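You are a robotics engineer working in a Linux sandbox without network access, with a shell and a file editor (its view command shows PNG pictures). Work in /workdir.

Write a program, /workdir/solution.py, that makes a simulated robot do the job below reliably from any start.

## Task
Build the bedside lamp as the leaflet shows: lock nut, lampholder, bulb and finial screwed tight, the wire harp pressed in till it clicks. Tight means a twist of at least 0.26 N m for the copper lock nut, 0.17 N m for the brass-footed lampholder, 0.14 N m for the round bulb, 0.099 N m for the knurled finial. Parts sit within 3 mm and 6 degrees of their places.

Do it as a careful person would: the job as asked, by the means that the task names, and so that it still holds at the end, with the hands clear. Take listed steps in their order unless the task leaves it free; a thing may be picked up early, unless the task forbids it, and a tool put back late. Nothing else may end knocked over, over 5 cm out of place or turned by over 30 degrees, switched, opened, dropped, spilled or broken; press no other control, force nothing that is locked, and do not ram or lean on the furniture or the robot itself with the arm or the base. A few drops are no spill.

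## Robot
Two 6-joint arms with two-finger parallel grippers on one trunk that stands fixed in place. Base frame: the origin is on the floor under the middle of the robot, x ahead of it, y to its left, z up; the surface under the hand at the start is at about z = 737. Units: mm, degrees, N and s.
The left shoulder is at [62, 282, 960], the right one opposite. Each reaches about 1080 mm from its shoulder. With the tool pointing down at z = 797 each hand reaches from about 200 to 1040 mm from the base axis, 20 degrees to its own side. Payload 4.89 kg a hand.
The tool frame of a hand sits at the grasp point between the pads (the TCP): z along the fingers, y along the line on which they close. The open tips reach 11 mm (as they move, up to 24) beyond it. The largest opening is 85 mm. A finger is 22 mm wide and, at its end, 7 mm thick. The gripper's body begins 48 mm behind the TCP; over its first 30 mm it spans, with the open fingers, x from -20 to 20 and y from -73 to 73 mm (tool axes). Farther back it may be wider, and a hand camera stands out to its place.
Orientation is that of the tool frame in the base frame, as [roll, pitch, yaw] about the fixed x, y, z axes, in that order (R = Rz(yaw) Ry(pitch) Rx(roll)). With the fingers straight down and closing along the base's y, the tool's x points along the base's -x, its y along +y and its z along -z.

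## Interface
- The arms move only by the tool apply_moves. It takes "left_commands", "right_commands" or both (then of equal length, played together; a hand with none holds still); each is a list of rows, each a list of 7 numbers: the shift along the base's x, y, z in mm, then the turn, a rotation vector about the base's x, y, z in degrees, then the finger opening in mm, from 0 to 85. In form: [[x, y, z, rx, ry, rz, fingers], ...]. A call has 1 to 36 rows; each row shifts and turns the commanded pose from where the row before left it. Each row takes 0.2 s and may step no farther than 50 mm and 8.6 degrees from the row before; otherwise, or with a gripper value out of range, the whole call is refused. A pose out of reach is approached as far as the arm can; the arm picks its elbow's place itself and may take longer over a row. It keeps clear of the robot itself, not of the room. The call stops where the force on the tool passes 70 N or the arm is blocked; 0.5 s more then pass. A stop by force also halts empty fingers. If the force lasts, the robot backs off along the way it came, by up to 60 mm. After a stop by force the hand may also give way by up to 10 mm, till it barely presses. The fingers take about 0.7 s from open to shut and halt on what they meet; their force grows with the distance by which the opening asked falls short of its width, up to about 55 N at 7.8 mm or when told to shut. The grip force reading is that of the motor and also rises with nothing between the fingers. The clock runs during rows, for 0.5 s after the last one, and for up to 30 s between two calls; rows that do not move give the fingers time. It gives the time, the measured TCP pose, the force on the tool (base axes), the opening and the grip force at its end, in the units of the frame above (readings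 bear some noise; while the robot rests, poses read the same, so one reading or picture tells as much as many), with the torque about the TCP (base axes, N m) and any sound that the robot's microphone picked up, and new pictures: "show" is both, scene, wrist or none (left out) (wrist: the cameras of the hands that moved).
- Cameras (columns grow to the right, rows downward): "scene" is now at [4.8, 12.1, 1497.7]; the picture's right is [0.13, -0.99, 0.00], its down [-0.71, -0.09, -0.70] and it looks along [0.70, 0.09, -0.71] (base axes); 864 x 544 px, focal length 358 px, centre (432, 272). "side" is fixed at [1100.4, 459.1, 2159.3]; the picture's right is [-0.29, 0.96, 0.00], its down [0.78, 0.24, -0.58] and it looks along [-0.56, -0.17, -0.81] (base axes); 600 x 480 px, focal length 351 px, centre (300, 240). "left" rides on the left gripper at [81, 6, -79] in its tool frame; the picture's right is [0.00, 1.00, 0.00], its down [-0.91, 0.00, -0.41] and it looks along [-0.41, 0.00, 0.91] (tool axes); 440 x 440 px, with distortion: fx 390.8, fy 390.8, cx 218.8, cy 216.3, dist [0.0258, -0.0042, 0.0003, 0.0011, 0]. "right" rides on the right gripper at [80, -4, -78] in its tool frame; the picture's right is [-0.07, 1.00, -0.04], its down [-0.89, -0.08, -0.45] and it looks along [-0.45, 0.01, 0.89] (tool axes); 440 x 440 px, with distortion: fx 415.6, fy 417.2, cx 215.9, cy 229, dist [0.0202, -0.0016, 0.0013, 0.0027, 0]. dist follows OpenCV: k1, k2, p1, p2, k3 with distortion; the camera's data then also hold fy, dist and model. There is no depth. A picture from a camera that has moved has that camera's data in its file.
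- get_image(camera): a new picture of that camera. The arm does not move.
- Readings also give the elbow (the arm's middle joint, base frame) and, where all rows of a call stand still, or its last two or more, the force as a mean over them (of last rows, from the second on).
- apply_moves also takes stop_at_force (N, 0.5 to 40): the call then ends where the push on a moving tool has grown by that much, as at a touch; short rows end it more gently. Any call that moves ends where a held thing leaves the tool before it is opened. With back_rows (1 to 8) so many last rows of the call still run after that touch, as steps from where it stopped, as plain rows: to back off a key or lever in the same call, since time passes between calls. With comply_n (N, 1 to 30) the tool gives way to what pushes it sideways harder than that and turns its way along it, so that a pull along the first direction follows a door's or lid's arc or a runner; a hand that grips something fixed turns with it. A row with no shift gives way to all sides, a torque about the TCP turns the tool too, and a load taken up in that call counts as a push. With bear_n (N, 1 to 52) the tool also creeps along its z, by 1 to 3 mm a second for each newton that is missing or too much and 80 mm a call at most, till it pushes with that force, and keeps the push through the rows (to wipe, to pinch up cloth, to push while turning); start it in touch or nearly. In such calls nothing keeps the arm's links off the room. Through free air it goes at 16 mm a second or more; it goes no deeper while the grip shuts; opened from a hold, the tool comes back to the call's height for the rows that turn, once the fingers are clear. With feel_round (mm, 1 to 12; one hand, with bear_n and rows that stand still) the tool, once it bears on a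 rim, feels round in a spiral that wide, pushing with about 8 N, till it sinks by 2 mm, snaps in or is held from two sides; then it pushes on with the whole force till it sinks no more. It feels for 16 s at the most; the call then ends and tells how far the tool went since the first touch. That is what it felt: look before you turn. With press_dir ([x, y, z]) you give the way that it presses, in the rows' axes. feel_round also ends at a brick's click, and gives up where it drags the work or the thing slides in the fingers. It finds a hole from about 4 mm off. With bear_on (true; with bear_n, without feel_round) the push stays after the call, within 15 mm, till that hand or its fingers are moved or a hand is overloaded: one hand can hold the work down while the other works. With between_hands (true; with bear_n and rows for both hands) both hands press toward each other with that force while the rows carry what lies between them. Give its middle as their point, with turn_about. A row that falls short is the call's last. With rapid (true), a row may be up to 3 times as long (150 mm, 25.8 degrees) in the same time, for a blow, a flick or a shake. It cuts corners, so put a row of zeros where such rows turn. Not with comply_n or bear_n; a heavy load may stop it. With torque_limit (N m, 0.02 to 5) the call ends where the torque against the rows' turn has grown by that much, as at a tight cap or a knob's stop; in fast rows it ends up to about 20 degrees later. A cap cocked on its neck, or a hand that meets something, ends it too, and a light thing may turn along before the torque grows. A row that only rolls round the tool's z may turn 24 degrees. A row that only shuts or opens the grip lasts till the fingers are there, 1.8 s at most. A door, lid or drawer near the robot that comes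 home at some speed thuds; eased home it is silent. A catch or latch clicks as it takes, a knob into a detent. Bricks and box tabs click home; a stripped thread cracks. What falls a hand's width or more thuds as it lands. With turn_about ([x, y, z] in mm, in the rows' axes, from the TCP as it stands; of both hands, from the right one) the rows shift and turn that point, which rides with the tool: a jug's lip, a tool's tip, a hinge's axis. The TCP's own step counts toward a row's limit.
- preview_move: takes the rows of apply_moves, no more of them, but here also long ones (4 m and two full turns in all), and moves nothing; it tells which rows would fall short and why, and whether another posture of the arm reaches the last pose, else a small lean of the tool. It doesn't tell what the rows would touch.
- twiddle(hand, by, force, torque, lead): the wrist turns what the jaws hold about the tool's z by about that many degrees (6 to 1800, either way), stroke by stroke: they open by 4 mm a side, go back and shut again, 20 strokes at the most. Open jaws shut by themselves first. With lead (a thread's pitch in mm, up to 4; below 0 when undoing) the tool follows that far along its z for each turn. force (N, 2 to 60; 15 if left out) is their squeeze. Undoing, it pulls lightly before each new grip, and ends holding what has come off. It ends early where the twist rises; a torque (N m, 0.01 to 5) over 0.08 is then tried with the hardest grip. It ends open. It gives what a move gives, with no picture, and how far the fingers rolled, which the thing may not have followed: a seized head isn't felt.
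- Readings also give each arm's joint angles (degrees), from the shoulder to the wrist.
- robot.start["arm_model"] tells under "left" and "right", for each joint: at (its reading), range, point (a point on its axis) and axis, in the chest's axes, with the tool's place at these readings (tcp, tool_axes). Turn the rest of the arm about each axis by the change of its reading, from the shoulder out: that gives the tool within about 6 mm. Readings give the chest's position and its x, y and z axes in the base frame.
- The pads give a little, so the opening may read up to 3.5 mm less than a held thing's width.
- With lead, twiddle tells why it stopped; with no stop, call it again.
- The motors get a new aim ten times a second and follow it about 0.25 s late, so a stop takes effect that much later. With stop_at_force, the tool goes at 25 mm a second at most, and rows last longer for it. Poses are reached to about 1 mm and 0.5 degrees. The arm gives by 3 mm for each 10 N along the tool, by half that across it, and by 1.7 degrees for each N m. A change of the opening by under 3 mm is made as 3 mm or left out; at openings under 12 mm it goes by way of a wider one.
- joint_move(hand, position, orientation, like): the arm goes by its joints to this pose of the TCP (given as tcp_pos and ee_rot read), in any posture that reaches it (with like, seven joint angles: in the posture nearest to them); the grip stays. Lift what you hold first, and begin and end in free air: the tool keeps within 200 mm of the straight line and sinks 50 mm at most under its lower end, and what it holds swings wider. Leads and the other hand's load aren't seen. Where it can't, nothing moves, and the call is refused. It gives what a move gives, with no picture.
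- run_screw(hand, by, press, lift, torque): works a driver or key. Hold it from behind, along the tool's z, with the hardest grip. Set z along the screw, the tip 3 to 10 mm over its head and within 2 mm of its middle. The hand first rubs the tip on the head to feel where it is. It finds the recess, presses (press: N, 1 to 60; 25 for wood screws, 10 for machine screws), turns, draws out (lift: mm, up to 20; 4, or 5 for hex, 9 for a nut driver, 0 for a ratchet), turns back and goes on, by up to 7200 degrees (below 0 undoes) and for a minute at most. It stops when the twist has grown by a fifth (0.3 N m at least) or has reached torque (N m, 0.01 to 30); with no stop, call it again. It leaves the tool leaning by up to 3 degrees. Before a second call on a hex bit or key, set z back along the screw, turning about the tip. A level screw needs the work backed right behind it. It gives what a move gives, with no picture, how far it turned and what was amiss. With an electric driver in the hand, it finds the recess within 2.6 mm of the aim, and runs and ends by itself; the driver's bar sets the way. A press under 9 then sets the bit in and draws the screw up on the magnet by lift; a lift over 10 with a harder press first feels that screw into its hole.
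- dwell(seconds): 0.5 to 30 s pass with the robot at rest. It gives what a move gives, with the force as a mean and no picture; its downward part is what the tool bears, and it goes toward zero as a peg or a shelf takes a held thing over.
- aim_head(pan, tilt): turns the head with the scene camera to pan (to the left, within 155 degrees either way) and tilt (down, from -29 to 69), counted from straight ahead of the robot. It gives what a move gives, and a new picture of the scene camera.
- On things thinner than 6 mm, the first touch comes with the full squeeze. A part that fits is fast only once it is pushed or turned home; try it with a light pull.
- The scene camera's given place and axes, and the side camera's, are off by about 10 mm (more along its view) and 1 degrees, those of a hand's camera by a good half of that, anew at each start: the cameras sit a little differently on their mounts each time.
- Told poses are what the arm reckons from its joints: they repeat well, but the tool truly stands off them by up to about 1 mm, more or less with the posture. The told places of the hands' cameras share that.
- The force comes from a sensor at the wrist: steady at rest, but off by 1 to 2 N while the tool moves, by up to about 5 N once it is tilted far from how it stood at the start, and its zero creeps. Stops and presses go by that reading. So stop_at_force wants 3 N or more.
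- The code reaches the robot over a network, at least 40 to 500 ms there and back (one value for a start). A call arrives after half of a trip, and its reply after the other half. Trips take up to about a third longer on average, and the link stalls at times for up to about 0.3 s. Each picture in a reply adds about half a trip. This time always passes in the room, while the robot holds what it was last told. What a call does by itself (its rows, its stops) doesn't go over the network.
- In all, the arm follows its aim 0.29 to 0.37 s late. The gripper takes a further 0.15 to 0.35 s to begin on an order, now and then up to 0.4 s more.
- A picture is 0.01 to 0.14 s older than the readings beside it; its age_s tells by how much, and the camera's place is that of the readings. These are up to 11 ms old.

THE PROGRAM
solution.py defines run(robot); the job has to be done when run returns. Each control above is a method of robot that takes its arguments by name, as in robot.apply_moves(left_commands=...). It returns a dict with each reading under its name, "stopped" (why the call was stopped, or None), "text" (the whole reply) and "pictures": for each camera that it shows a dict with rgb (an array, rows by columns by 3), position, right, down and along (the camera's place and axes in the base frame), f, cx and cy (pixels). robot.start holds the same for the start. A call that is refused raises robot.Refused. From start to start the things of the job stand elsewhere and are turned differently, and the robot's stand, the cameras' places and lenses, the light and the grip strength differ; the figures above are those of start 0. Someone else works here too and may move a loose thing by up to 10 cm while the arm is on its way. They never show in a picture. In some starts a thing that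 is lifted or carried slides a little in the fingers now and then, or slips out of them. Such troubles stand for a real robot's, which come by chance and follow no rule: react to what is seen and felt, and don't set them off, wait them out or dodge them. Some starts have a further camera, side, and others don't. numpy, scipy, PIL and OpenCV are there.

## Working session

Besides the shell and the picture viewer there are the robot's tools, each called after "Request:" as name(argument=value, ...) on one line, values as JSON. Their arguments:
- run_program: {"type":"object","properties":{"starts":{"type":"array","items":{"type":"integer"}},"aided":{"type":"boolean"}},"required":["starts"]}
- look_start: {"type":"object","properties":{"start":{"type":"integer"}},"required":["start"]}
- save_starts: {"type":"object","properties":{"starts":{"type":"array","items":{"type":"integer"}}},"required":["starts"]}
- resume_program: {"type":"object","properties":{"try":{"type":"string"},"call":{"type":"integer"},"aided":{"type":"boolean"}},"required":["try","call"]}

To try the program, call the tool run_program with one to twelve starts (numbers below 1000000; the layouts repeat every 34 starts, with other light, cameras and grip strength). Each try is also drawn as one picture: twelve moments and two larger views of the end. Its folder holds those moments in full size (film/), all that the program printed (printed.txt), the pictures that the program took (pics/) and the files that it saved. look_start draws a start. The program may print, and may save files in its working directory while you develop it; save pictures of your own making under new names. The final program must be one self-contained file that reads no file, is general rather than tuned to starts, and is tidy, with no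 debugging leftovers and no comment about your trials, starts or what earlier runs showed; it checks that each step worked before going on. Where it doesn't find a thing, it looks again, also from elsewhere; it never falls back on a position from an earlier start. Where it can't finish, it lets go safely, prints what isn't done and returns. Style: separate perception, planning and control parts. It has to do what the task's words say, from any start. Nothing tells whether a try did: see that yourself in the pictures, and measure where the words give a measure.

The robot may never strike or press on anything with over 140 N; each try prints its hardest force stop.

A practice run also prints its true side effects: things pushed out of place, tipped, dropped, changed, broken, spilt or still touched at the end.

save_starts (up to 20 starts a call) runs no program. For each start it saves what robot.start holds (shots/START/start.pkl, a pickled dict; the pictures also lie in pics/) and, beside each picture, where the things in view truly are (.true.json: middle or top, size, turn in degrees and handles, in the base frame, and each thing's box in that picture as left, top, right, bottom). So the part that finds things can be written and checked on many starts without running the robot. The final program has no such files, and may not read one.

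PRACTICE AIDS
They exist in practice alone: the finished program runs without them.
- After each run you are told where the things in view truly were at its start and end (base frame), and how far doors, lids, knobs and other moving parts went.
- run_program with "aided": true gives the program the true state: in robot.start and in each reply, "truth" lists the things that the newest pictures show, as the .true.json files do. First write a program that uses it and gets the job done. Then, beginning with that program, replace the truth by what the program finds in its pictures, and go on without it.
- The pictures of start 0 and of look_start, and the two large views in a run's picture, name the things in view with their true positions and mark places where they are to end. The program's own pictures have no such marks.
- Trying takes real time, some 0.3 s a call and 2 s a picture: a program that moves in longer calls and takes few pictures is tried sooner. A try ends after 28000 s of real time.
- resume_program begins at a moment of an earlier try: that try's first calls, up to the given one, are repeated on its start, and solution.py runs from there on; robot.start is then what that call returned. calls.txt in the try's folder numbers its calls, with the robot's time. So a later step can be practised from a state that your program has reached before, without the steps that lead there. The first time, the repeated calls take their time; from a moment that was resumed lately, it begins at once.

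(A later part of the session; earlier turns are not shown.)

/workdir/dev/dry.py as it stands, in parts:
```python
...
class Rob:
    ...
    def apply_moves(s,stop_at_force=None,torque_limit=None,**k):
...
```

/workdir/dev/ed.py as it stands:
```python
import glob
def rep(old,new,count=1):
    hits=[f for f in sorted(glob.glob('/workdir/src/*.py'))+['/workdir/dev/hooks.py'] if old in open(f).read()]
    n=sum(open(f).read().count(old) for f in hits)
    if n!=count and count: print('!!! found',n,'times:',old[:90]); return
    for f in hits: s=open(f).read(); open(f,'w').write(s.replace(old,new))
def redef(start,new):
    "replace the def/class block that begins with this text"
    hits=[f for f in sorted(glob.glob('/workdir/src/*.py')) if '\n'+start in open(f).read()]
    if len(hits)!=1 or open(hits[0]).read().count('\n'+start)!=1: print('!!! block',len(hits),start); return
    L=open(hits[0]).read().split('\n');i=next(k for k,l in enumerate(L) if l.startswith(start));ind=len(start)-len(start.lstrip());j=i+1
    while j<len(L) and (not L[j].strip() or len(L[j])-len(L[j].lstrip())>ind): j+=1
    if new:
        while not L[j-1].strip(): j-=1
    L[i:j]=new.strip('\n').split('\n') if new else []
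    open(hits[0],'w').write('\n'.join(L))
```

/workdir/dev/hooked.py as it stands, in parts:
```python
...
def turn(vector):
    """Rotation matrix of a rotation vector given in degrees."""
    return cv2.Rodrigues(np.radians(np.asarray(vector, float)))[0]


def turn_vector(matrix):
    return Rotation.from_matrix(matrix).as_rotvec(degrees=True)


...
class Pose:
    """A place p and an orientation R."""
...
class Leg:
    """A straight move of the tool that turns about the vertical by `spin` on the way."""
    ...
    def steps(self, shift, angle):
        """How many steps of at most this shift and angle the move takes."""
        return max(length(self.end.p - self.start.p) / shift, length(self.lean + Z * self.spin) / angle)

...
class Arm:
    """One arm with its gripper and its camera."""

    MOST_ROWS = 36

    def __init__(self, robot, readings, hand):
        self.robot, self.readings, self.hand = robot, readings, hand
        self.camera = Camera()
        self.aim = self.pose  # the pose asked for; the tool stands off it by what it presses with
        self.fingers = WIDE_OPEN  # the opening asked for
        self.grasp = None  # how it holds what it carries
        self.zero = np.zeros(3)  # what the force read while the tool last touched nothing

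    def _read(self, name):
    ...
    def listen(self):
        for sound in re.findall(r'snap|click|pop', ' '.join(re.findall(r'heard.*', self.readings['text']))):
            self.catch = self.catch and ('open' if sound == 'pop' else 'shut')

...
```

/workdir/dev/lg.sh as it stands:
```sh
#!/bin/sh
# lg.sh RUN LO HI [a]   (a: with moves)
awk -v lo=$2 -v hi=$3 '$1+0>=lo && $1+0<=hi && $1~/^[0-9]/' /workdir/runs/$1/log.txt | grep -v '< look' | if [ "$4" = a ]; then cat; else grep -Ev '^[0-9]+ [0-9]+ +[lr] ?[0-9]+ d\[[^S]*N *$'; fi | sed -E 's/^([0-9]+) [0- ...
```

```bash
cd /workdir && W=190 dev/lg.sh 038_start103 530 578 a | grep -v "< look\|> travel" | head -80
```

```text
530 r 1 d[0 0 0 0 0 0] g55.2 -> [707.4 89 1000] F[0.7 1.6 -2.1] Tz0.11 w54.7 0.1N 
531 r 7 d[0 0 45 0 0 0] g55.2 -> [706.6 89 1044.8] F[0.9 1.2 -2.3] Tz0.09 w54.7 0.0N 
532 < find_on_lamp 0.76 over seat 8.6 bulb mid[702.8 96.4 977.9] tilt0.1 dir30 ERR[-0.2 -0.6 -0.1] Ttilt0 Tyaw-75.0
532 > screw_home 
533 r18 d[-227.4 -549 45 -21.6 -36.9 60.5] g55.2 -> [479.6 -459.8 1089.4] F[1.5 1 0.4] Tz0.00 w54.7 0.1N 
534 l 1 d[0 0 0 0 0 0] g75.2 -> [479.7 459.9 1089.9] F[-0.4 0.4 -0.1] Tz-0.02 w75.6 0.0N 
535 l19 d[222.8 -363.6 -53 0 0 -126] g75.2 -> [702.6 95.6 1036.8] F[-0.6 0.4 -0.1] Tz-0.01 w75.6 0.1N 
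537 l 6 d[0 0 0 0 0 120] g75.2 -> [702.4 95.8 1036.7] F[-0.6 0.6 -0.2] Tz-0.01 w75.6 0.1N 
538 l 3 d[0 0 0 0 0 0] g75.2 -> [702.5 95.9 1036.6] F[-0.6 0.3 0] Tz-0.01 w75.6 0.0N 
540 l 6 d[0 0 0 0 0 120] g75.2 -> [702.7 95.8 1036.8] F[-0.9 0.5 -0.2] Tz-0.01 w75.6 0.1N 
541 l 3 d[0 0 0 0 0 0] g75.2 -> [702.7 95.8 1036.8] F[-0.7 0.4 -0.3] Tz-0.02 w75.6 0.0N 
542 < track foot backing 0.47 hue 0.71 moved[0.9 1 -1.7] turned[0 0 0]
542 < locate_lamp 0.47 moved[0.9 1 -1.7] foot mid[703.3 97.9 870.5] tilt0.0 dir30 ERR[0.3 0.9 43.5] Ttilt0 Tyaw17.0
542 < centre_on_lamp moved[0.3 1.6 -2.1] bulb mid[703.1 97.9 975.8] tilt0.0 dir0 ERR[0.1 0.9 -2.2] Ttilt0 Tyaw-75.0
543 l 1 d[0 0 0 0 0 0] g55.2 -> [702.7 95.8 1036.8] F[-0.7 0.2 -0.2] Tz-0.01 w55.6 0.0N 
544 l 2 d[0.3 1.5 -2.1 0 0 0.9] g55.2 -> [702.7 97.8 1034.9] F[-0.9 0.3 -0.1] Tz-0.01 w55.6 0.4N 
545 l12 d[0 0 -35 0.1 0.2 0.9] g55.2 stop4 -> [702.6 97.7 999.7] F[-0.5 0.1 0] Tz0.00 w55.6 0.1N 
546 l 2 d[0 0 0 -0.1 -0.2 1] g55.2 -> [702.6 97.7 999.7] F[-0.5 0.2 0.2] Tz0.00 w55.6 0.0N 
546 > screw_down 
546 > centre_by_touch 
547 l 1 d[0 0 0 0 0 0] g51.2 -> [702.5 97.7 999.8] F[-0.6 0.1 0.3] Tz0.00 w51.7 0.2N 
548 l 3 d[0 0 0 0 0 -58.6] g51.2 -> [702.6 97.7 999.8] F[-0.7 0.2 0.3] Tz0.00 w51.7 0.5N 
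549 l 3 d[0 0 0 0 0 0] g51.2 -> [702.6 97.7 999.8] F[-0.5 0 0.2] Tz-0.02 w51.7 0.2N 
550 l 1 d[0 0 0 0 0 0] g40.2 -> [703 97.4 1000.2] F[0.3 -0.3 0.8] Tz0.00 w41.9 9.9N STOP:row 1 (left held thing left the tool; the com
550 !!SNAG in centre_by_touch stopped in row 1 (left hand): the held thing left the tool; the commanded pose is now the measured one
551 l 1 d[0 0 0 0 0 0] g52.9 -> [703.2 97.6 1000.2] F[-0.5 0 0.2] Tz0.00 w53.3 0.0N 
551 > check_lamp 
552 l 5 d[0 0 45 0 0 0] g52.9 -> [703.2 97.3 1045.1] F[-0.6 0.2 -0.6] Tz-0.02 w53.3 0.2N 
553 l 1 d[0 0 0 0 0 0] g85.0 -> [703.2 97.3 1045.1] F[-0.6 0.1 -0.3] Tz-0.03 w85.1 0.0N 
554 l15 d[-71.9 36.6 86.7 7.5 -26.1 -85.7] g85.0 -> [631.1 134.3 1132.3] F[-0.2 -0.2 -1.2] Tz0.00 w85.1 0.1N 
556 l 8 d[33.8 34.9 0 0 0 -35] g85.0 -> [664.8 168.9 1131.6] F[-0.5 -0.2 -1.4] Tz0.03 w85.1 0.0N 
558 l12 d[-41.5 -82.8 0 0 0 70] g85.0 -> [623.6 86.5 1131.9] F[-0.4 0.2 -0.4] Tz-0.02 w85.1 0.1N 
559 < track foot backing 0.33 hue 0.56 moved[0.9 -0.1 1.1] turned[0 0 0]
559 < locate_lamp 0.33 moved[0.9 -0.1 1.1] foot mid[704.1 97.7 841.7] tilt0.0 dir30 ERR[1.1 0.7 14.7] Ttilt0 Tyaw17.0
559 < turn_to_saddle 30.0 -> 25.7 true [-154.0]
559 < find_on_lamp 0.43 over seat 7.6 bulb mid[704 98 976.3] tilt0.1 dir26 ERR[1 1 -1.7] Ttilt0 Tyaw-75.0
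559 > build =========== bulb
559 > screw_home 
560 l 1 d[0 0 0 0 0 0] g75.2 -> [623.6 86.5 1132] F[-0.3 0.1 -0.4] Tz-0.01 w75.2 0.1N 
561 l21 d[80.6 11.9 -96.5 20.2 12.3 -134.3] g75.2 -> [704.6 98.2 1035.3] F[-0.9 0.1 -0.1] Tz-0.01 w75.2 0.1N 
563 l 6 d[0 0 0 0 0 120] g75.2 -> [704.5 98.2 1035.1] F[-0.7 0.3 -0.2] Tz0.00 w75.2 0.1N 
564 l 3 d[0 0 0 0 0 0] g75.2 -> [704.5 98.2 1035.1] F[-0.5 0.3 -0.1] Tz0.00 w75.2 0.1N 
566 l 6 d[0 0 0 0 0 120] g75.2 -> [704.6 98.3 1035] F[-0.3 0.4 -0.1] Tz-0.01 w75.2 0.1N 
567 l 3 d[0 0 0 0 0 0] g75.2 -> [704.6 98.2 1035.1] F[-0.4 0.5 -0.1] Tz-0.01 w75.2 0.0N 
568 < track foot backing 0.57 hue 0.71 moved[-0.8 0.1 -0.4] turned[0 0 0]
568 < locate_lamp 0.57 moved[-0.8 0.1 -0.4] foot mid[703.3 97.8 870.7] tilt0.0 dir26 ERR[0.3 0.8 43.7] Ttilt0 Tyaw17.0
568 < centre_on_lamp moved[-0.7 -0.2 -0.5] bulb mid[703.2 97.9 975.8] tilt0.0 dir0 ERR[0.2 0.9 -2.2] Ttilt0 Tyaw-75.0
569 l 1 d[0 0 0 0 0 0] g55.2 -> [704.6 98.2 1035.1] F[-0.2 0.4 0.1] Tz-0.01 w55.3 0.1N 
570 l 2 d[-0.8 -0.1 -0.5 0 0 -0.1] g55.2 -> [703.3 98.3 1035.3] F[-0.3 0.3 0] Tz-0.02 w55.3 0.5N 
571 l12 d[0 0 -35 -0.1 0.1 0] g55.2 stop4 -> [703.5 97.9 999.7] F[-0.2 0.3 0.3] Tz0.00 w55.3 0.0N 
571 > screw_down 
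571 > centre_by_touch 
572 l 1 d[0 0 0 0 0 0] g51.2 -> [703.5 98 999.7] F[-0.3 0.1 0.4] Tz-0.01 w51.1 0.1N 
573 l 3 d[0 0 0 0 0 -54.8] g51.2 -> [703.5 98 999.8] F[-0.3 0.3 -0.1] Tz-0.01 w51.1 0.1N 
574 l 3 d[0 0 0 0 0 0] g51.2 -> [703.5 98 999.7] F[0 0.1 -0.1] Tz-0.01 w51.1 0.1N 
575 l 1 d[0 0 0 0 0 0] g40.2 -> [703.5 98 1000] F[-0.2 0.6 0.2] Tz-0.01 w50.4 0.0N STOP:row 1 (left held thing left the tool; the com
575 !!SNAG in centre_by_touch stopped in row 1 (left hand): the held thing left the tool; the commanded pose is now the measured one
576 l 1 d[0 0 0 0 0 0] g61.4 -> [703.5 98 1000] F[-0.3 0.2 0.1] Tz-0.01 w61.9 0.1N 
576 > sweep 
577 l19 d[-223.5 362 90 -0.1 0 -59.2] g61.4 -> [479.9 460 1089.8] F[-0.3 -0.1 -0.4] Tz-0.02 w61.9 0.0N 
578 r 1 d[0 0 0 0 0 0] g85.0 -> [479.6 -459.7 1089.5] F[1.1 0.3 0.2] Tz0.00 w84.8 0.1N 
```

```bash
cd /workdir && sed -n 250,532p src/50_job.py
```

```text
        self.leave(arm, comes_to_rest(arm.load, self.scene.table))

    def shift(self, move):
        """Moves a part to another spot, unless the closing fingers only turn it where it lies."""
        arm = self.take(move.grasp)
        if arm.empty:
            self.leave(arm, arm.load)
        else:
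            self.rise(arm)
            self.set_down(arm, move.goal)

    def put_back(self, arm):
        """Frees a hand: what the lamp holds fast stays there, the harp goes into its block, the rest on a free spot."""
        scene, load = self.scene, arm.load
        arm.rest()
        on_lamp = self.at_lamp and load.pose.p[2] < scene.on_lamp(load.kind, self.steps[0].entry + 2).pose.p[2]
        stays = arm.empty or load.kind.name == 'foot' or (on_lamp and load.kind.perches and arm.catch == 'open')
        if stays or (on_lamp and arm.feel(arm.aim.shifted(Z * 12), slowly=12)):
            self.last_seen = load.middle
            arm.let_go()
        elif load.kind.name == 'harp' and not arm.grasp.thing.lying:
            mouth = self.harp_home.shifted(Z * (BLOCK.height - HARP_IN_BLOCK[2]) * scene.scale)
            self.travel(arm, arm.grasp.tool_for(mouth).shifted(Z * 12))
            self.sight_load(arm, [arm.look()])
            enter(arm, mouth, 6)
            lower(arm, self.harp_home.p[2])
            self.leave(arm, arm.load)
        else:
            terrain = Terrain(scene)
            rest = comes_to_rest(arm.grasp.thing, scene.table)
            options = plan_set_down(terrain, free_spots(scene, terrain, arm.hand, load.reach), arm.grasp, rest.pose.R)
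            self.set_down(arm, options[0][1] if options else arm.grasp.tool @ arm.grasp.held.pose)

    def make_room(self, thing):
        """Frees a part that no hand can get at: holds the harp aside, or moves a neighbour well away."""
        scene = self.scene
        near = neighbours(scene, thing)
        for other in near:
            moves = other.kind.name == 'harp' and plan_harp_aside(scene, other, thing)
            if moves:
                helper = self.take(moves[0].grasp)
                self.rise(helper)
                self.travel(helper, helper.grasp.tool_for(moves[0].goal))
                self.shift(moves[1])
                return self.put_back(helper)
        for other in near:
            move = other.kind.name != 'harp' and plan_shifting(
                scene, plan_grasps(scene, other), lambda after, moved: moved not in neighbours(after, thing))
            if move:
                return self.shift(move)
        self.last_seen = thing.middle
        scene.swap(thing, None)
        raise Snag(f'no hand can get at the {thing.kind.name}')

    def clear_away(self, parts):
        """Moves one of the parts to a free spot, or makes room for that."""
        move = next(filter(None, (plan_shifting(self.scene, plan_grasps(self.scene, part)) for part in parts)), None)
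        if move:
            self.shift(move)
        else:
            self.make_room(parts[0])

    # ---- Building

    def bring_lamp_near(self, clear_way):
        """Draws the lamp to where a hand can work on it from above; moves parts out of its way only if asked to."""
        scene = self.scene
        for _ in range(12):
            if reach_of(scene.lamp.pose.p)[0] < WORKING_REACH:
                break
            self.restock()
            site, in_way = plan_site(scene)
            if site is None or (in_way and not clear_way):
                break
            scene.site = site
            if in_way:
                self.clear_away(in_way)
            else:
                self.slide_lamp(site)
        scene.site = None

    def slide_lamp(self, site):
        scene = self.scene
        grasp = plan_sliding(scene, site)
        if not grasp:
            raise Snag('no hand can move the lamp')
        arm = self.take(grasp)
        height = arm.pose.p[2]
        arm.shift(Z * 9)
        blocked = arm.feel(arm.aim.shifted(level(site - scene.lamp.pose.p)), force=3 * TOUCH)
        arm.feel(arm.aim.shifted(Z * (height - arm.aim.p[2])), slowly=20, force=3.5 * TOUCH)
        scene.lamp = scene.lamp.at(Pose(np.r_[arm.load.handle[:2], scene.lamp.pose.p[2]], scene.lamp.pose.R))
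        arm.let_go()
        self.rise(arm)
        if blocked:
            raise Snag('the lamp met something on its way')
        self.at_lamp = False

    def fetch(self, step):
        """Gets the step's part into a hand so that it can go on the lamp; returns the arm."""
        scene = self.scene
        for _ in range(8):
            self.restock()
            parts = [thing for thing in scene.loose if thing.kind is step.kind]
            moves = [move for move in (plan_part(scene, step, part) for part in parts) if move]
            move = min(moves, key=lambda option: (option.goal is not None, option.grasp.cost), default=None)
            if move and not move.goal:
                arm = self.take(move.grasp)
                self.rise(arm)
                return arm
            if move:
                self.shift(move)
            elif reach_of(scene.lamp.pose.p)[0] > WORKING_REACH and plan_grasps(scene, parts[0]):
                self.bring_lamp_near(clear_way=True)
            else:
                self.make_room(parts[0])
        raise Snag(f'the {step.kind.name} cannot be brought into a good grip')

    def sight_lamp(self, arm, views):
        """Updates the part's place in the hand and, if the same pictures show enough of it, the lamp's place."""
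        scene = self.scene
        self.sight_load(arm, views[-2:] if len(views) < 3 else views[-1:])
        sight = Sight(views)
        if extent(sight.outlines(scene.lamp)) > 150:
            backing, lamp = locate_lamp(sight, scene.lamp)
            if backing < BACKED:
                raise Snag('the lamp is not where it was')
            scene.lamp = lamp

    def sight_from_aside(self, arm):
        """Lets the other hand measure the lamp and the harp over it, where the hand that holds this sees too little."""
        scene, helper = copy.copy(self.scene), other_hand(arm.hand)
        scene.mounted, scene.waiting_arm = arm.load, posture(arm.hand, arm.pose, slack=180)
        views = self.look_from(helper, plan_looks(scene, helper, arm.load.place(Z * 30), 260, (40, 55, 25), 3))
        self.drive(self.arms[helper], parking(helper))
        lamp_backing, lamp = locate_lamp(Sight(views, [arm.load]), scene.lamp)
        backing, harp = locate_hanging(Sight(views, [lamp]), arm.load)
        if min(backing, lamp_backing) > BACKED:
            self.scene.lamp = lamp
            arm.grasp = replace(arm.grasp, held=harp.at(arm.pose.inverse @ harp.pose))

    def line_up(self, step, arm):
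        """Holds the part over the lamp and measures both; returns the heading for the part, and the views."""
        scene = self.scene
        for _ in range(4):
            before, views = arm.grasp.held.pose, []
            cost, yaw = plan_seating(scene, Terrain(scene), step, arm.grasp)
            if cost == np.inf:
                break
            for pose in plan_sightings(scene, arm.grasp, scene.on_lamp(step.kind, step.entry, yaw)):
                self.travel(arm, pose)
                views.append(arm.look())
            self.at_lamp = True
            self.sight_lamp(arm, views)
            change = before.inverse @ arm.grasp.held.pose
            if length(change.p) < 6 and length(turn_vector(change.R)) < 5:
                return yaw, views
        raise Snag(f'the {step.kind.name} lies badly in the hand')

    def put_on(self, step, arm):
        """Brings the held part over the lamp, lines it up by sight, sets it on and lets go."""
        scene, kind = self.scene, step.kind
        yaw, views = self.line_up(step, arm)
        self.travel(arm, arm.grasp.tool_for(scene.on_lamp(kind, scene.lamp.shape.height + 25, yaw).pose))
        if scene.lamp.shape.height > step.entry + 10:
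            if arm.feel(arm.grasp.tool_for(scene.on_lamp(kind, step.entry + 9, yaw).pose), slowly=0):
                raise Snag(f'the {kind.name} met the lamp too early')
            self.sight_lamp(arm, views + [arm.look()])
            if arm.grasp.by_stud or (kind.name == 'harp' and behind_fingers(arm.grasp.held.pose.p)):
                self.sight_from_aside(arm)
        mouth = scene.on_lamp(kind, step.entry, yaw).pose
        if kind.perches:
            start_thread(arm, mouth, step.thread)
            self.fast = True
        else:
            height = scene.on_lamp(kind, step.landing).pose.p[2]
            enter(arm, mouth, 5)
            if kind.name == 'harp':
                press_till_click(arm, arm.load.pose.p[2] - height + 4, 22 if arm.grasp.by_stud else FIRM_PUSH)
                self.fast = True
            elif not lower(arm, height) and step.thread and not arm.feel(arm.aim.shifted(-Z * 4)):
                raise Snag(f'the {kind.name} has not met its thread')
        arm.let_go()
        self.inspect(step, arm)

    def screw_home(self, step):
        """Centres a hand on the part that rests on its thread and screws it tight."""
        scene, thread = self.scene, step.thread
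        grasp = plan_screwing(scene, scene.mounted)
        arm = self.arms[grasp.hand]
        self.at_lamp = True
        self.travel(arm, grasp.tool.turned(turn(-Z * 110), grasp.tool.p).shifted(Z * 35), grasp.opening + 20)
        views = [arm.look()]
        for _ in range(2):
            arm.roll(-120, 23)
            arm.rest()
            views.append(arm.look())
        part = centre_on_lamp(Sight(views), scene, scene.mounted)
        grasp = plan_screwing(scene, part)
        arm.set_fingers(grasp.opening)
        arm.settle(Pose(grasp.tool.p + Z * 35, tool_axes(tool_yaw(arm.pose))))
        if arm.feel(Pose(grasp.tool.p, arm.pose.R)):
            raise Snag(f'the hand met something above the {step.kind.name}')
        arm.settle(Pose(grasp.tool.p, tool_axes(tool_yaw(arm.pose))))
        self.fast = False
        twist = screw_down(arm, grasp, thread, thread.travel / thread.pitch * 360 - START_TURN * step.kind.perches)
        self.fast = True
        arm.set_fingers(grasp.opening)
        self.inspect(step, arm, home=True)
        if arm.catch == 'open':
            raise Snag('the harp has popped out')
        print(f'The {step.kind.name} is tight at {twist:.2f} N m.')

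    def build(self, step):
        """Carries out one step of the leaflet, from wherever an earlier attempt left it."""
        scene = self.scene
        stays = self.fast or (step.kind.name != 'harp' and sits_right(scene, step, scene.mounted))
        if scene.mounted and not stays:
            scene.swap(None, scene.mounted)
            scene.mounted = None
        if not scene.mounted:
            self.fast = False
            if not scene.lamp.kind.period:
                self.bring_lamp_near(clear_way=step.kind.name == 'saddle')
            for _ in range(4):
                self.restock()
                parts = shut_in(scene, step)
                if not parts:
                    break
                self.clear_away(parts)
            if step.kind.name == 'harp':
                self.sight_saddle()
            self.put_on(step, self.fetch(step))
        if step.thread:
            self.screw_home(step)
        scene.lamp = scene.lamp_with(step.kind, step.seat, scene.mounted.pose.R)
        self.steps, scene.mounted, self.fast, self.at_lamp = self.steps[1:], None, False, False

    def free_hands(self):
        for arm in sorted(self.arms.values(), key=lambda one: bool(one.grasp and one.load.kind.name == 'harp')):
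            if arm.grasp:
                self.put_back(arm)
            elif arm.fingers < arm.opening - 1:
                arm.set_fingers(arm.opening + FINGER_ROOM)

    def succeeds(self, action):
        """Carries out an action; tells whether that worked, and says what was amiss if not."""
        try:
            action()
            return True
        except Exception as trouble:
            print(f'{type(trouble).__name__}: {trouble}.')
            self.bumps += isinstance(trouble, Bump)
            return False

    def persist(self, action):
        """Tries an action till it works, putting things in order between the attempts; tells whether it did."""
        def attempt(count):
            self.free_hands()
            if count % 3 == 2:
                self.recount()
            if self.at_lamp:
                self.check_lamp(self.steps[0])
            action()

        return any(self.succeeds(partial(attempt, count)) for count in range(ATTEMPTS) if self.bumps <= BUMPS)

    def withdraw(self):
        """Lets go of everything and takes the hands clear."""
        for action in (self.free_hands, *(partial(self.drive, arm, parking(hand)) for hand, arm in self.arms.items())):
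            any(self.succeeds(action) for _ in range(3))

    def run(self):
        going = self.persist(self.survey)
        while going and self.steps:
            going = self.persist(partial(self.build, self.steps[0]))
        self.withdraw()
        undone = ', '.join(step.kind.name for step in self.steps)
        print(f'Not done: {undone}.' if undone else 'The lamp is built.')


def run(robot):
    Job(robot).run()
```

```bash
cd /workdir && for n in 639 666 692 810 997; do W=190 dev/lg.sh 038_start103 $((n-8)) $((n+1)) a | grep -v "< look\|> travel" | grep " l \| l[0-9]\| r \| r[0-9]" | cut -c1-150; echo; done; sed -n '550p;575p' runs/038_start103/calls.txt | cut -c1-600; ls runs/038_start103 | head -30
```

```text
631 l 3 d[0 0 0 0 0 0] g75.2 -> [703.7 98 1035.3] F[-0.5 0.5 0] Tz-0.02 w76.0 0.0N 
633 l 1 d[0 0 0 0 0 0] g55.2 -> [703.7 98.1 1035.3] F[-0.2 0.5 -0.3] Tz-0.03 w56.0 0.4N 
634 l 2 d[-0.5 -0.2 -0.6 0 0 -0.2] g55.2 -> [703.7 98 1035.3] F[-0.3 0.5 -0.4] Tz-0.02 w56.0 0.0N 
635 l12 d[0 0 -35 0.1 -0.1 0] g55.2 stop4 -> [703 98 1000] F[-0.5 0.8 -0.2] Tz0.00 w55.6 0.1N 
636 l 1 d[0 0 0 0 0 0] g51.2 -> [703 98 1000.1] F[-0.5 0.8 0] Tz-0.01 w50.8 0.3N 
637 l 3 d[0 0 0 0 0 -54.9] g51.2 -> [703 98 1000.1] F[-0.7 0.8 -0.2] Tz0.00 w50.8 0.0N 
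638 l 3 d[0 0 0 0 0 0] g51.2 -> [703 98 1000.1] F[-0.6 0.8 -0.1] Tz-0.01 w50.8 0.0N 
639 l 1 d[0 0 0 0 0 0] g40.2 -> [703.3 97.8 1000.5] F[-0.4 0.4 -0.1] Tz0.00 w41.9 12.2N STOP:row 1 (left held thing left the tool; the com
640 l 1 d[0 0 0 0 0 0] g52.9 -> [703.5 97.9 1000.4] F[-0.5 0.7 -0.4] Tz-0.01 w53.3 0.1N 

658 l 1 d[0 0 0 0 0 0] g55.2 -> [703.4 98.2 1035.7] F[-0.7 0.9 -0.5] Tz-0.01 w55.3 0.1N 
659 l 2 d[-0.3 -0.2 -0.7 0 0 0.2] g55.2 -> [703.5 98.1 1034.8] F[-0.7 0.7 -0.2] Tz-0.01 w55.3 0.0N 
660 l12 d[0 0 -35 0.1 0.2 0] g55.2 stop4 -> [703.4 98.1 999.8] F[-0.8 0.9 -0.2] Tz-0.01 w55.3 0.1N 
661 l 2 d[0 0 0 -0.1 -0.2 0] g55.2 -> [703.4 98.1 999.8] F[-0.6 0.8 -0.1] Tz0.00 w55.3 0.0N 
662 l 1 d[0 0 0 0 0 0] g51.2 -> [703.4 98.2 999.8] F[-0.6 0.8 -0.1] Tz-0.01 w51.1 0.1N 
663 l 3 d[0 0 0 0 0 -55.3] g51.2 -> [703.5 98.2 999.9] F[-0.7 0.4 0] Tz0.00 w51.1 0.0N 
664 l 3 d[0 0 0 0 0 0] g51.2 -> [703.5 98.2 999.8] F[-0.8 0.5 -0.2] Tz0.00 w51.1 0.1N 
665 l 1 d[0 0 0 0 0 0] g40.2 -> [703.7 98.1 1000.2] F[-0.6 0.6 0.4] Tz-0.01 w41.9 75.1N 
666 l 3 d[0 0 0 0 0 0] g40.2 -> [703.6 98.1 1000.1] F[0.2 0.3 -0.2] Tz0.00 w41.9 11.3N STOP:row 2 (left held thing left the tool; the com
667 l 1 d[0 0 0 0 0 0] g52.9 -> [703.7 98.1 1000.2] F[-0.8 0.6 -0.2] Tz-0.01 w53.3 0.1N 

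685 l 1 d[0 0 0 0 0 0] g55.2 -> [703.7 97.7 1035.2] F[-0.2 0.7 -0.2] Tz0.00 w55.3 0.0N 
686 l 2 d[-0.6 0.1 -0.5 0 0 0] g55.2 -> [702.7 97.7 1034.3] F[-0.7 0.9 -0.1] Tz0.00 w55.3 0.4N 
687 l12 d[0 0 -35 -0.2 0.2 0] g55.2 stop4 -> [702.8 98 999.6] F[-0.6 0.6 -0.3] Tz-0.01 w55.3 0.0N 
688 l 2 d[0 0 0 0.2 -0.2 0] g55.2 -> [702.8 98 999.6] F[-0.6 0.6 -0.2] Tz0.00 w55.3 0.1N 
689 l 1 d[0 0 0 0 0 0] g51.2 -> [702.8 98 999.6] F[-0.7 0.9 -0.2] Tz0.00 w51.1 0.0N 
690 l 3 d[0 0 0 0 0 -54.9] g51.2 -> [702.7 98 999.7] F[-0.5 0.5 -0.1] Tz0.00 w51.1 0.0N 
691 l 3 d[0 0 0 0 0 0] g51.2 -> [702.7 98 999.7] F[-0.5 0.5 -0.1] Tz0.00 w51.1 0.2N 
692 l 1 d[0 0 0 0 0 0] g40.2 -> [703 97.8 1000] F[-0.3 0.5 -0.1] Tz-0.01 w43.6 1.6N STOP:row 1 (left held thing left the tool; the com
693 l 1 d[0 0 0 0 0 0] g54.6 -> [703.1 97.8 1000.1] F[-0.5 0.8 0.2] Tz0.00 w55.3 0.2N 

802 l 1 d[0 0 0 0 0 0] g51.2 -> [703.3 98.3 999.8] F[-0.6 0.9 -0.2] Tz-0.01 w51.1 0.0N 
803 l 3 d[0 0 0 0 0 -55.1] g51.2 -> [703.3 98.3 999.9] F[-0.5 0.6 0] Tz-0.01 w51.1 0.0N 
804 l 3 d[0 0 0 0 0 0] g51.2 -> [703.3 98.3 999.8] F[-0.8 0.7 -0.3] Tz-0.01 w51.1 0.5N 
805 l 1 d[0 0 0 0 0 0] g40.2 -> [703.5 98.2 1000] F[0.2 0.2 0.5] Tz-0.01 w41.9 8.9N 
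806 l 3 d[0 0 0 0 0 0] g40.2 -> [703.5 98.2 1000] F[0.3 0.1 0.6] Tz-0.01 w41.9 8.1N 
807 l 1 d[0 0 0 0 0 0] g51.2 -> [703.4 98.2 1000.1] F[-0.5 0.7 -0.2] Tz-0.01 w51.1 0.1N 
808 l 4 d[0 0 0 0 0 89.9] g51.2 -> [703.4 98.3 1000.1] F[-0.7 0.8 -0.3] Tz0.00 w51.1 0.1N 
809 l 3 d[0 0 0 0 0 0] g51.2 -> [703.4 98.3 1000.2] F[-0.7 0.7 -0.2] Tz0.00 w51.1 0.1N 
810 l 1 d[0 0 0 0 0 0] g40.2 -> [703.2 98.2 999.6] F[-0.6 0.8 -0.2] Tz-0.01 w50.0 0.9N STOP:row 1 (left held thing left the tool; the com
811 l 1 d[0 0 0 0 0 0] g61.0 -> [703.2 98.1 999.8] F[-0.4 0.8 -0.3] Tz0.00 w61.2 0.0N 

990 l 1 d[0 0 0 0 0 0] g55.2 -> [704 98.1 1035.3] F[-0.7 0.6 -0.4] Tz-0.03 w55.3 0.5N 
991 l 2 d[-0.7 0.1 -0.7 0 0 0] g55.2 -> [703.2 98.1 1034.3] F[-0.4 0.4 -0.4] Tz-0.01 w55.3 0.0N 
992 l12 d[0 0 -35 0.1 0.1 0] g55.2 stop4 -> [703.2 98.1 999.8] F[-0.3 0.4 0.1] Tz0.00 w55.3 0.0N 
993 l 1 d[0 0 0 0 0 0] g51.2 -> [703.2 98.1 999.8] F[-0.1 0.6 0.1] Tz-0.01 w51.1 0.0N 
994 l 3 d[0 0 0 0 0 -55.1] g51.2 -> [703.2 98.1 999.8] F[-0.5 0.3 -0.1] Tz-0.02 w51.1 0.0N 
995 l 3 d[0 0 0 0 0 0] g51.2 -> [703.2 98.1 999.8] F[-0.3 0.4 0.1] Tz-0.02 w51.1 0.0N 
996 l 1 d[0 0 0 0 0 0] g40.2 -> [703.3 98 1000.1] F[-0.4 0.3 2] Tz-0.02 w41.9 69.2N 
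997 l 3 d[0 0 0 0 0 0] g40.2 -> [703.3 98 999.8] F[0.2 0.1 -0.4] Tz-0.01 w41.9 11.3N STOP:row 2 (left held thing left the tool; the com
998 l 1 d[0 0 0 0 0 0] g52.9 -> [703.3 98 999.9] F[-0.7 0.5 -0.2] Tz-0.02 w53.3 0.4N 

550 1149.0 s apply_moves
575 1189.7 s apply_moves
calls.txt
film
film.png
log.txt
looks.pk
pics
printed.txt
solution.py
state0055_cup.pk
state0074_cup.pk
state0113_barrel.pk
state0138_ring.pk
state0183_ball.pk
state0212_ring.pk
state0232_cone.pk
state0252_sleeve.pk
state0272_saddle.pk
state0290_nut.pk
state0397_lampholder.pk
state0510_bulb.pk
state0559_bulb.pk
state0623_bulb.pk
state0648_bulb.pk
state0675_bulb.pk
state0739_bulb.pk
state0764_bulb.pk
state0789_bulb.pk
state0858_bulb.pk
state0888_bulb.pk
state0918_bulb.pk
```

```bash
cd /workdir && W=170 dev/lg.sh 038_start103 508 531 a | grep -v "< look\|> travel" | cut -c1-150; grep -l "left the tool" runs/*/log.txt | while read f; do echo $f $(grep "SNAG" $f | grep "left the tool" | awk '{print $1,$5}' | tr '\n' ';' | cut -c1-100); done
```

```text
508 l 1 d[0 0 0 0 0 0] g41.4 -> [702.8 97.5 946.8] F[-0.7 0.4 -0.2] Tz-0.02 w41.6 0.1N 
509 l 7 d[0 0 45 0 0 0] g41.4 -> [702.6 97.6 991.9] F[-0.7 0.3 -0.4] Tz-0.03 w41.6 0.2N 
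510 < find_on_lamp 0.60 over seat -0.6 lampholder mid[703.6 98.1 930.7] tilt0.0 dir30 ERR[0.6 1.1 -3.3] Ttilt0 Tyaw-99.0
510 > build =========== bulb
510 < plan_part right bulb tool [830 -87 768.1] ax[23.1 7.3 -51.9] yaw-162.3 lean44 cost7 held[-32.9 -0 46.2] goal None
510 > take right bulb tool [830 -87 768.1] ax[23.1 7.3 -51.9] yaw-162.3 lean44 cost7 held[-32.9 -0 46.2]
511 l14 d[-222.6 362.6 98.1 -0.4 0.1 33.7] g41.4 -> [479.5 460 1089.9] F[-0.7 0 -0.2] Tz-0.02 w41.6 0.1N 
512 r 1 d[0 0 0 0 0 0] g55.2 -> [479.8 -459.9 1089.7] F[1.6 0.1 -0.1] Tz-0.01 w55.6 0.1N 
513 r17 d[350 373 -276.9 3.8 -24.6 17.7] g55.2 -> [829.4 -86 812.5] F[0.9 0.6 0.5] Tz-0.01 w55.6 0.1N 
514 r 2 d[0.6 -1 0.6 -0.2 0.1 -0.2] g55.2 -> [830.3 -87.4 813.8] F[0.8 0.5 0.3] Tz-0.02 w55.6 0.0N 
515 < track bulb backing 0.78 hue 0.88 moved[0.5 0 -0.2] turned[0 0 0]
515 < sight_resting bulb mid[846.7 -81.8 752.1] tilt69.5 dir-162 ERR[0.7 -0.8 1.1] Ttilt70 Tyaw-20.0
516 r 2 d[0.5 0 0 0 0 0] g55.2 -> [831.2 -87.7 813.6] F[1.2 0.4 -0.2] Tz-0.01 w55.6 0.0N 
517 r 2 d[-0.7 0.7 -0.5 -0.3 0.2 0.4] g55.2 -> [830.6 -87.4 812.8] F[0.5 0.7 0.7] Tz-0.04 w55.6 0.1N 
518 r15 d[0 0 -45.2 0 0 0] g55.2 stop4 -> [831 -87.4 768.2] F[1.3 0.6 0.8] Tz-0.01 w55.6 0.1N 
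519 r 1 d[0 0 0 0 0 0] g39.2 -> [831 -87.4 768.3] F[1.5 0.7 1.2] Tz-0.01 w41.9 13.5N 
520 r 7 d[0 0 45 0 0 0] g39.2 -> [830.2 -87.6 812.7] F[1.1 0.7 0.1] Tz-0.04 w41.9 13.7N 
520 > put_on 
521 r27 d[-135.8 112.8 220 23.7 59.7 -78.6] g39.2 -> [694.6 25.5 1033.1] F[1 1.3 -2.7] Tz0.11 w41.9 12.9N 
523 r 6 d[73.4 40.8 0 0 0 0] g39.2 -> [767.8 66.9 1032.5] F[0.8 0.8 -2.1] Tz0.09 w41.9 12.9N 
524 < track bulb backing 0.80 hue 0.83 moved[-0.8 -0.3 1.1] turned[0 0 0]
524 < locate_held backing 0.80 moved[-0.1 -0.3 0.2] turned[0 0 0]
524 < sight_load bulb mid[763.1 74.7 1011] tilt0.3 dir-150 ERR[-0.9 -0.3 1] Ttilt0 Tyaw-75.0
524 < track foot backing 0.42 hue 0.80 moved[-0.4 -0.8 0.7] turned[0 0 0]
524 < locate_lamp 0.42 moved[-0.4 -0.8 0.7] foot mid[702.4 96.9 842.4] tilt0.0 dir30 ERR[-0.6 -0.1 15.4] Ttilt0 Tyaw17.0
525 r 6 d[-61.1 22.6 0.1 0 -0.1 0] g39.2 -> [706.8 88.8 1032.8] F[1.3 0.2 -2.5] Tz0.08 w41.9 13.3N 
525 > enter [702.4 96.9 952.9] ax[0 0 57.3] yaw-150.0
526 r 3 d[0 0 0 0 0 0] g39.2 -> [706.9 88.8 1032.6] F[1.4 0.1 -2.6] Tz0.09 w41.9 13.0N 
527 r 5 d[0 0 -21.3 0 0 0] g39.2 -> [706.8 88.8 1011.4] F[1.3 1.5 -2.5] Tz0.16 w41.9 13.4N 
528 r10 d[0 0 -8 0 0 0] g39.2 stop4 -> [707.1 89 1003.9] F[1.6 1.5 -1.9] Tz0.19 w41.9 13.1N 
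528 < enter at [-0.1 0.1 -4.7]
529 r 9 d[0 0 -8.2 0 0 0] g39.2 stop4 -> [707.4 89 1000] F[1.1 1.8 -1.4] Tz0.11 w41.9 13.6N STOP:row 8 (right touch
529 < lower True over 1.8
530 r 1 d[0 0 0 0 0 0] g55.2 -> [707.4 89 1000] F[0.7 1.6 -2.1] Tz0.11 w54.7 0.1N 
531 r 7 d[0 0 45 0 0 0] g55.2 -> [706.6 89 1044.8] F[0.9 1.2 -2.3] Tz0.09 w54.7 0.0N 
runs/023_start53/log.txt 104 build;120 build;229 put_on;317 put_on;
runs/025_start47/log.txt 567 put_on;
runs/025_start48/log.txt 392 build;
runs/025_start49/log.txt 741 set_down;772 set_down;
runs/026_start47/log.txt 708 set_down;
runs/026_start48/log.txt 179 build;417 set_down;
runs/026_start53/log.txt 64 build;
runs/026_start59/log.txt 134 set_down;704 put_back;1296 press_till_click;
runs/028_start47/log.txt 634 set_down;
runs/028_start48/log.txt 142 put_on;326 build;343 build;
runs/028_start59/log.txt 76 put_on;
runs/028_start60/log.txt 57 build;97 take;156 take;499 build;575 build;912 set_down;944 put_on;
runs/028_start63/log.txt 416 set_down;448 build;
runs/028_start65/log.txt 71 put_on;
runs/029_start59/log.txt 242 build;620 set_down;
runs/029_start66/log.txt 150 build;
runs/029_start67/log.txt 56 build;
runs/030_start59/log.txt 375 build;769 press_till_click;
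runs/030_start67/log.txt 194 build;211 put_on;
runs/030_start76/log.txt 617 screw_down;
runs/030_start77/log.txt 128 put_on;210 put_on;
runs/033_start81/log.txt 699 take;
runs/033_start82/log.txt 649 set_down;
runs/033_start83/log.txt 583 put_on;651 put_on;
runs/033_start84/log.txt 646 build;
runs/034_start86/log.txt 705 set_down;
runs/034_start90/log.txt 68 put_on;
runs/037_start99/log.txt 724 put_on;
runs/038_start103/log.txt 550 centre_by_touch;575 centre_by_touch;639 centre_by_touch;666 centre_by_touch;692 centre_by_touch;
```

```bash
cd /workdir && grep -h "held thing left" runs/03[0347]_*/log.txt | grep -v SNAG | cut -c1-175; echo; W=170 dev/lg.sh 030_start76 606 622 a | grep -v "< look\|> travel" | cut -c1-150; echo; grep -h "held thing left" runs/038_start103/log.txt | grep -v SNAG | cut -c1-175
```

```text
375 896  l 7 d[0 0 45 0 0 0] g0.0 -> [671.6 -3.4 811.7] F[0.5 0.2 0.1] Tz0.08 w0.0 35.7N STOP:row 7 (left held thing left the tool; the com
769 1689  l 4 d[-0.7 -0.2 5 0 0 0] g0.0 -> [727.4 123.6 1019.1] F[-1.5 -0.8 -2.7] Tz0.28 w0.0 57.7N STOP:row 4 (left held thing left the tool; the com
194 463  r 7 d[0 0 45 0 0 0] g0.0 -> [666.1 -146.9 805.3] F[-0.2 -0.5 -0.3] Tz0.02 w0.0 38.5N STOP:row 7 (right held thing left the tool; the co
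211 498  r16 d[66.9 150.5 154 0 0 15] g0.0 -> [671.5 -141.3 854.8] F[-0.1 -0.6 -0.7] Tz0.02 w0.0 65.8N STOP:row 8 (right held thing left the tool; the co heard: thud
617 1310  l15 d[0 0 -2.6 0 0 -330] g39.5 torq0.08 -> [727.5 106.5 1001.5] F[0.1 0.6 0.6] Tz0.02 w42.0 33.5N STOP:row 1 (left held thing left the tool; the com
128 292  l21 d[263.5 243.1 155.2 0 0 0] g0.0 -> [699.5 -157.9 889] F[-1.5 0 -3.3] Tz0.04 w0.0 33.5N STOP:row 11 (left held thing left the tool; the co heard: thud
210 466  l17 d[165.4 -121.3 155.1 0 0 0] g0.0 -> [720.5 128.6 854.9] F[-0.2 0.1 -2.4] Tz0.00 w0.0 36.4N STOP:row 6 (left held thing left the tool; the com
699 1774  r 1 d[0 0 0 0 0 0] g11.5 -> [950.9 9.2 771.7] F[2.3 -1.3 1.7] Tz0.22 w11.6 0.0N STOP:row 1 (right held thing left the tool; the co
649 1607  l36 d[-300.4 298.3 -14.8 45.3 64.6 70.2] g12.7 -> [963.9 178.1 845.9] F[1.4 1.1 -0.8] Tz-0.12 w12.5 0.1N STOP:row 9 (left held thing left the tool; the com
583 1259  l26 d[-133.6 -368.8 282 0 0 44.7] g0.0 -> [892 379.9 952.2] F[-0.4 0.1 -0.4] Tz-0.01 w0.0 53.7N STOP:row 6 (left held thing left the tool; the com
651 1434  r28 d[83.4 -350 281.8 0 0 -24.9] g12.9 -> [680.2 132.5 985.2] F[-0.4 0 0.4] Tz0.00 w12.8 0.0N STOP:row 13 (right held thing left the tool; the c heard: thud
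646 1391  l 7 d[0 0 45 0 0 0] g12.3 -> [615.8 384 816.4] F[-0.3 0 0.4] Tz-0.01 w12.4 0.0N STOP:row 7 (left held thing left the tool; the com
705 1539  l36 d[-62.4 186.6 -242.8 0.2 0.1 110.8] g11.6 -> [657.4 282.1 887.6] F[0.8 -0.1 -0.2] Tz0.00 w10.4 0.0N STOP:row 27 (left held thing left the tool; the co heard: thu
68 178  l25 d[112.2 42.1 -7.9 -40.6 15.9 57.7] g0.0 -> [687 131.4 993.6] F[-0.1 -0.5 -1.1] Tz-0.01 w9.1 1.3N STOP:row 7 (left held thing left the tool; the com heard: thud
724 1448  l25 d[-19.6 305.6 283.4 0 -0.1 20.3] g13.0 -> [714.1 -69.9 910.3] F[-0.3 -0.4 0.6] Tz-0.06 w12.7 0.0N STOP:row 7 (left held thing left the tool; the com heard: thud

606 l 3 d[0 0 0 0 0 0] g50.5 -> [727.7 106 1002] F[0.3 0.2 0.7] Tz-0.02 w50.5 0.1N 
607 l 1 d[0 0 0 0 0 0] g39.5 -> [727.4 106.2 1002.3] F[0.4 0.6 0.7] Tz-0.02 w42.0 19.5N 
608 l 3 d[0 0 0 0 0 0] g39.5 -> [727.4 106.2 1002.3] F[0.1 0.4 0.9] Tz-0.02 w42.0 19.5N 
609 l 1 d[0 0 0 0 0 0] g50.5 -> [727.4 106.1 1002.3] F[0.4 0.3 0.7] Tz-0.02 w50.5 0.1N 
610 l 4 d[0 0 0 0 0 89.9] g50.5 -> [727.5 106.1 1002.3] F[-0.4 0.3 0.4] Tz0.00 w50.5 0.0N 
611 l 3 d[0 0 0 0 0 0] g50.5 -> [727.5 106 1002.3] F[-0.4 0.3 0.1] Tz-0.01 w50.5 0.0N 
612 l 1 d[0 0 0 0 0 0] g39.5 -> [727.7 106.4 1002.5] F[0.5 1.7 1.4] Tz-0.02 w42.0 11.7N 
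613 l 3 d[0 0 0 0 0 0] g39.5 -> [727.7 106.4 1002.6] F[-0.3 1.1 0.8] Tz-0.03 w42.0 17.1N 
613 < centre_by_touch None
614 l 1 d[0 0 0 0 0 0] g50.5 -> [727.7 106.4 1002.6] F[-0.4 0.1 0.5] Tz-0.03 w50.5 0.1N 
615 l 1 d[0 0 0 0 0 0.2] g50.5 -> [727.7 106.4 1002.6] F[-0.6 0.2 0.4] Tz-0.03 w50.5 0.0N 
616 l 1 d[0 0 0 0 0 0] g39.5 -> [727.8 106.5 1002.9] F[-0.2 0.7 3.4] Tz-0.03 w42.0 39.6N 
617 l15 d[0 0 -2.6 0 0 -330] g39.5 torq0.08 -> [727.5 106.5 1001.5] F[0.1 0.6 0.6] Tz0.02 w42.0 33.5N STOP:row 1 (left held thing left the tool; the c
617 !!SNAG in screw_down stopped in row 1 (left hand): the held thing left the tool; the commanded pose is now the measured one
618 l 1 d[0 0 0 0 0 0] g53.0 -> [727.5 106.5 1001.5] F[0.2 0.2 0.4] Tz-0.02 w53.2 0.0N 
618 > check_lamp 
619 l 5 d[0 0 45 0 0 0] g53.0 -> [727.2 106.3 1046.7] F[0 0.2 -0.5] Tz-0.04 w53.2 0.1N 
620 l 1 d[0 0 0 0 0 0] g85.0 -> [727.2 106.3 1046.7] F[-0.1 0.3 -0.8] Tz-0.05 w85.2 0.0N 
621 l24 d[-72.7 34.3 87.5 17.4 -12.6 -158.1] g85.0 -> [655.1 141 1134] F[0.4 0.8 0] Tz-0.08 w85.2 0.0N 

550 1149  l 1 d[0 0 0 0 0 0] g40.2 -> [703 97.4 1000.2] F[0.3 -0.3 0.8] Tz0.00 w41.9 9.9N STOP:row 1 (left held thing left the tool; the com
575 1190  l 1 d[0 0 0 0 0 0] g40.2 -> [703.5 98 1000] F[-0.2 0.6 0.2] Tz-0.01 w50.4 0.0N STOP:row 1 (left held thing left the tool; the com
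639 1287  l 1 d[0 0 0 0 0 0] g40.2 -> [703.3 97.8 1000.5] F[-0.4 0.4 -0.1] Tz0.00 w41.9 12.2N STOP:row 1 (left held thing left the tool; the com
666 1329  l 3 d[0 0 0 0 0 0] g40.2 -> [703.6 98.1 1000.1] F[0.2 0.3 -0.2] Tz0.00 w41.9 11.3N STOP:row 2 (left held thing left the tool; the com
692 1371  l 1 d[0 0 0 0 0 0] g40.2 -> [703 97.8 1000] F[-0.3 0.5 -0.1] Tz-0.01 w43.6 1.6N STOP:row 1 (left held thing left the tool; the com
755 1467  l 1 d[0 0 0 0 0 0] g40.2 -> [703.3 97.6 999.8] F[-0.2 1 0.2] Tz0.00 w48.4 1.6N STOP:row 1 (left held thing left the tool; the com
780 1508  l 1 d[0 0 0 0 0 0] g40.2 -> [703.3 97.8 999.7] F[-0.8 0.6 -0.2] Tz-0.01 w44.8 2.0N STOP:row 1 (left held thing left the tool; the com
810 1555  l 1 d[0 0 0 0 0 0] g40.2 -> [703.2 98.2 999.6] F[-0.6 0.8 -0.2] Tz-0.01 w50.0 0.9N STOP:row 1 (left held thing left the tool; the com
879 1661  l 1 d[0 0 0 0 0 0] g40.2 -> [703.2 97.9 1000.1] F[-0.6 0.6 -0.2] Tz-0.02 w48.1 1.8N STOP:row 1 (left held thing left the tool; the com
909 1711  l 1 d[0 0 0 0 0 0] g40.2 -> [703.2 98.1 999.8] F[-0.7 0.8 0] Tz-0.02 w49.7 1.4N STOP:row 1 (left held thing left the tool; the com
934 1753  l 1 d[0 0 0 0 0 0] g40.2 -> [703.2 98 1000.2] F[-0.5 0.7 0.3] Tz-0.01 w50.0 0.6N STOP:row 1 (left held thing left the tool; the com
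997 1848  l 3 d[0 0 0 0 0 0] g40.2 -> [703.3 98 999.8] F[0.2 0.1 -0.4] Tz-0.01 w41.9 11.3N STOP:row 2 (left held thing left the tool; the com
```

```bash
cd /workdir && cat dev/exp.py | head -60; ls /tmp/x*.py; cat /tmp/x1.py | head -50
```

```text
import sys,glob
src=''.join(open(f).read() for f in sorted(glob.glob('/workdir/src/*.py')))
common='''

def _mk(robot,hand,fingers):
    arm=Arm(robot,dict(robot.start),hand); arm.fingers=fingers; arm.zero=arm._read('contact_force'); arm.catch='shut'
    f=arm.play
    def play(path,**k):
        r=f(path,**k)
        h=' '.join(re.findall(r'heard.*', arm.readings['text']))
        if h or _V[0]: print(_T[0],np.round(arm.aim.p-P0[0],1),np.round(arm.pose.p-P0[0],1),'F',np.round(arm.force,1),'T' if r else '',h)
        return r
    arm.play=play; P0[0]=arm.pose.p
    return arm
_T=[''];_V=[1];P0=[0]
def say(s,v=1): _T[0]=s;_V[0]=v
def tru(robot):
    T=robot.get_image(camera='scene').get('truth') or []
    print([(t['name'][-5:],t['centre'],t.get('tilt'),t.get('yaw')) for t in T if any(w in t['name'] for w in ('harp','finial','shade'))])
'''
open('/workdir/solution.py','w').write(src+common+open(sys.argv[1]).read())
/tmp/x1.py
def run(robot):
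    arm=_mk(robot,'left',11.6)
    say('feel'); arm.feel(arm.aim.shifted(-Z*12),slowly=12)
    say('turn',0)
    for _ in range(4):
        arm.shift(arm.give(arm.force - Z * 3)); arm.roll(25, 8, 1.0, -1.3)
    say('ease'); arm.ease(); tru(robot)
    arm.set_fingers(20.5)
    say('down'); arm.feel(arm.aim.shifted(-Z*12),slowly=12)
    say('press')
    for _ in range(14):
        arm.shift(-Z*1.0)
        if arm.catch=='shut' or arm.force[2]>25: break
    tru(robot)
```

```bash
cd /workdir && cat > /tmp/e1.py <<'EOF'
import sys; sys.path.insert(0,'dev')
from ed import *
redef("def play(", '''    def send(self, poses, **limits):
        """Makes one call with a row for each pose; returns why it was cut short, if it was."""
        rows = []
        for pose in poses:
            step = np.round(np.r_[pose.p - self.aim.p, turn_vector(pose.R @ self.aim.R.T), self.fingers], 1)
            self.aim = Pose(self.aim.p + step[:3], turn(step[3:6]) @ self.aim.R)
            rows.append(step.tolist())
        try:
            self.readings.update(self.robot.apply_moves(**{f'{self.hand}_commands': rows}, **limits))
        except self.robot.Refused as refusal:
            return f'a move was refused ({refusal})'
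        self.listen()
        return self.readings['stopped'] or ('out of reach' in self.readings['text'] and 'out of reach')

    def play(self, path, **limits):
        """Steps through the poses; tells whether one of the limits stopped it.

        If the pads slip off a part that is not carried but sits on the lamp, they close again and the move goes on.
        """
        slips = 0
        while path:
            reason = self.send(path[:self.MOST_ROWS], **limits)
            if not reason:
                path = path[self.MOST_ROWS:]
                continue
            self.aim, slips = self.pose, slips + 1
            if 'asked' in reason and limits:
                return True
            slip = re.search(r'row (\\d+).*left the tool', reason)
            if self.grasp or not slip or slips > self.MOST_SLIPS:
                raise (Bump if 'its limit' in reason or 'blocked' in reason else Snag)(reason)
            reached = np.argmin([Leg(self.aim, pose).steps(1, 1) for pose in path[:int(slip[1])]])
            path = path[reached:]
        return False
''')
rep("    MOST_ROWS = 36\n","    MOST_ROWS = 36\n    MOST_SLIPS = 12\n")
EOF
dev/py /tmp/e1.py && python3 dev/build.py dev state=runs/038_start103/state0559_bulb.pk | grep -v "unused local"; grep -n "play\|apply_moves" dev/hooks.py 2>/dev/null | head; ls dev; grep -n "itertools" src/*.py | head -3; grep -n "\.play(" src/*.py | grep -v 40_control
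```

```text
!!! block 0 def play(
resume at call 559
133:    f=Arm.play
141:    Arm.play=g
ba0.py
base0.py
bd
bd.py
bd2.pk
bd2.py
bd3.py
build.py
built.py
cal005.pkl
col.pkl
d1.py
d2.py
data.py
dry.py
dry_src.py
e1.py
ed.py
exp.py
exp_survey.py
falls.py
hb.py
hb2.py
hbd.py
hooked.py
hooks.py
lay.py
lg.py
lg.sh
links.py
lp.py
mem.py
mont.py
ortho.py
pf.py
pr.py
py
rep.sh
rl.py
short.py
slips.py
sv
sv.py
sv2.py
sv3.py
t1.py
t10.py
t11.py
t2.py
t3.py
t4.py
t5.py
t6.py
t7.py
t8.py
t9.py
tab.py
tune.py
tw.sh
v.png
v1.png
wu.py
wu2.py
src/00_head.py:8:import itertools
src/10_models.py:39:    paints = list(itertools.accumulate(profile, lambda last, v: v[2] if len(v) > 2 else last, initial=material))[1:]
src/10_models.py:52:        cells = list(itertools.product(_shares(length(above[i] - grid[i]).max()), _shares(across)))
```

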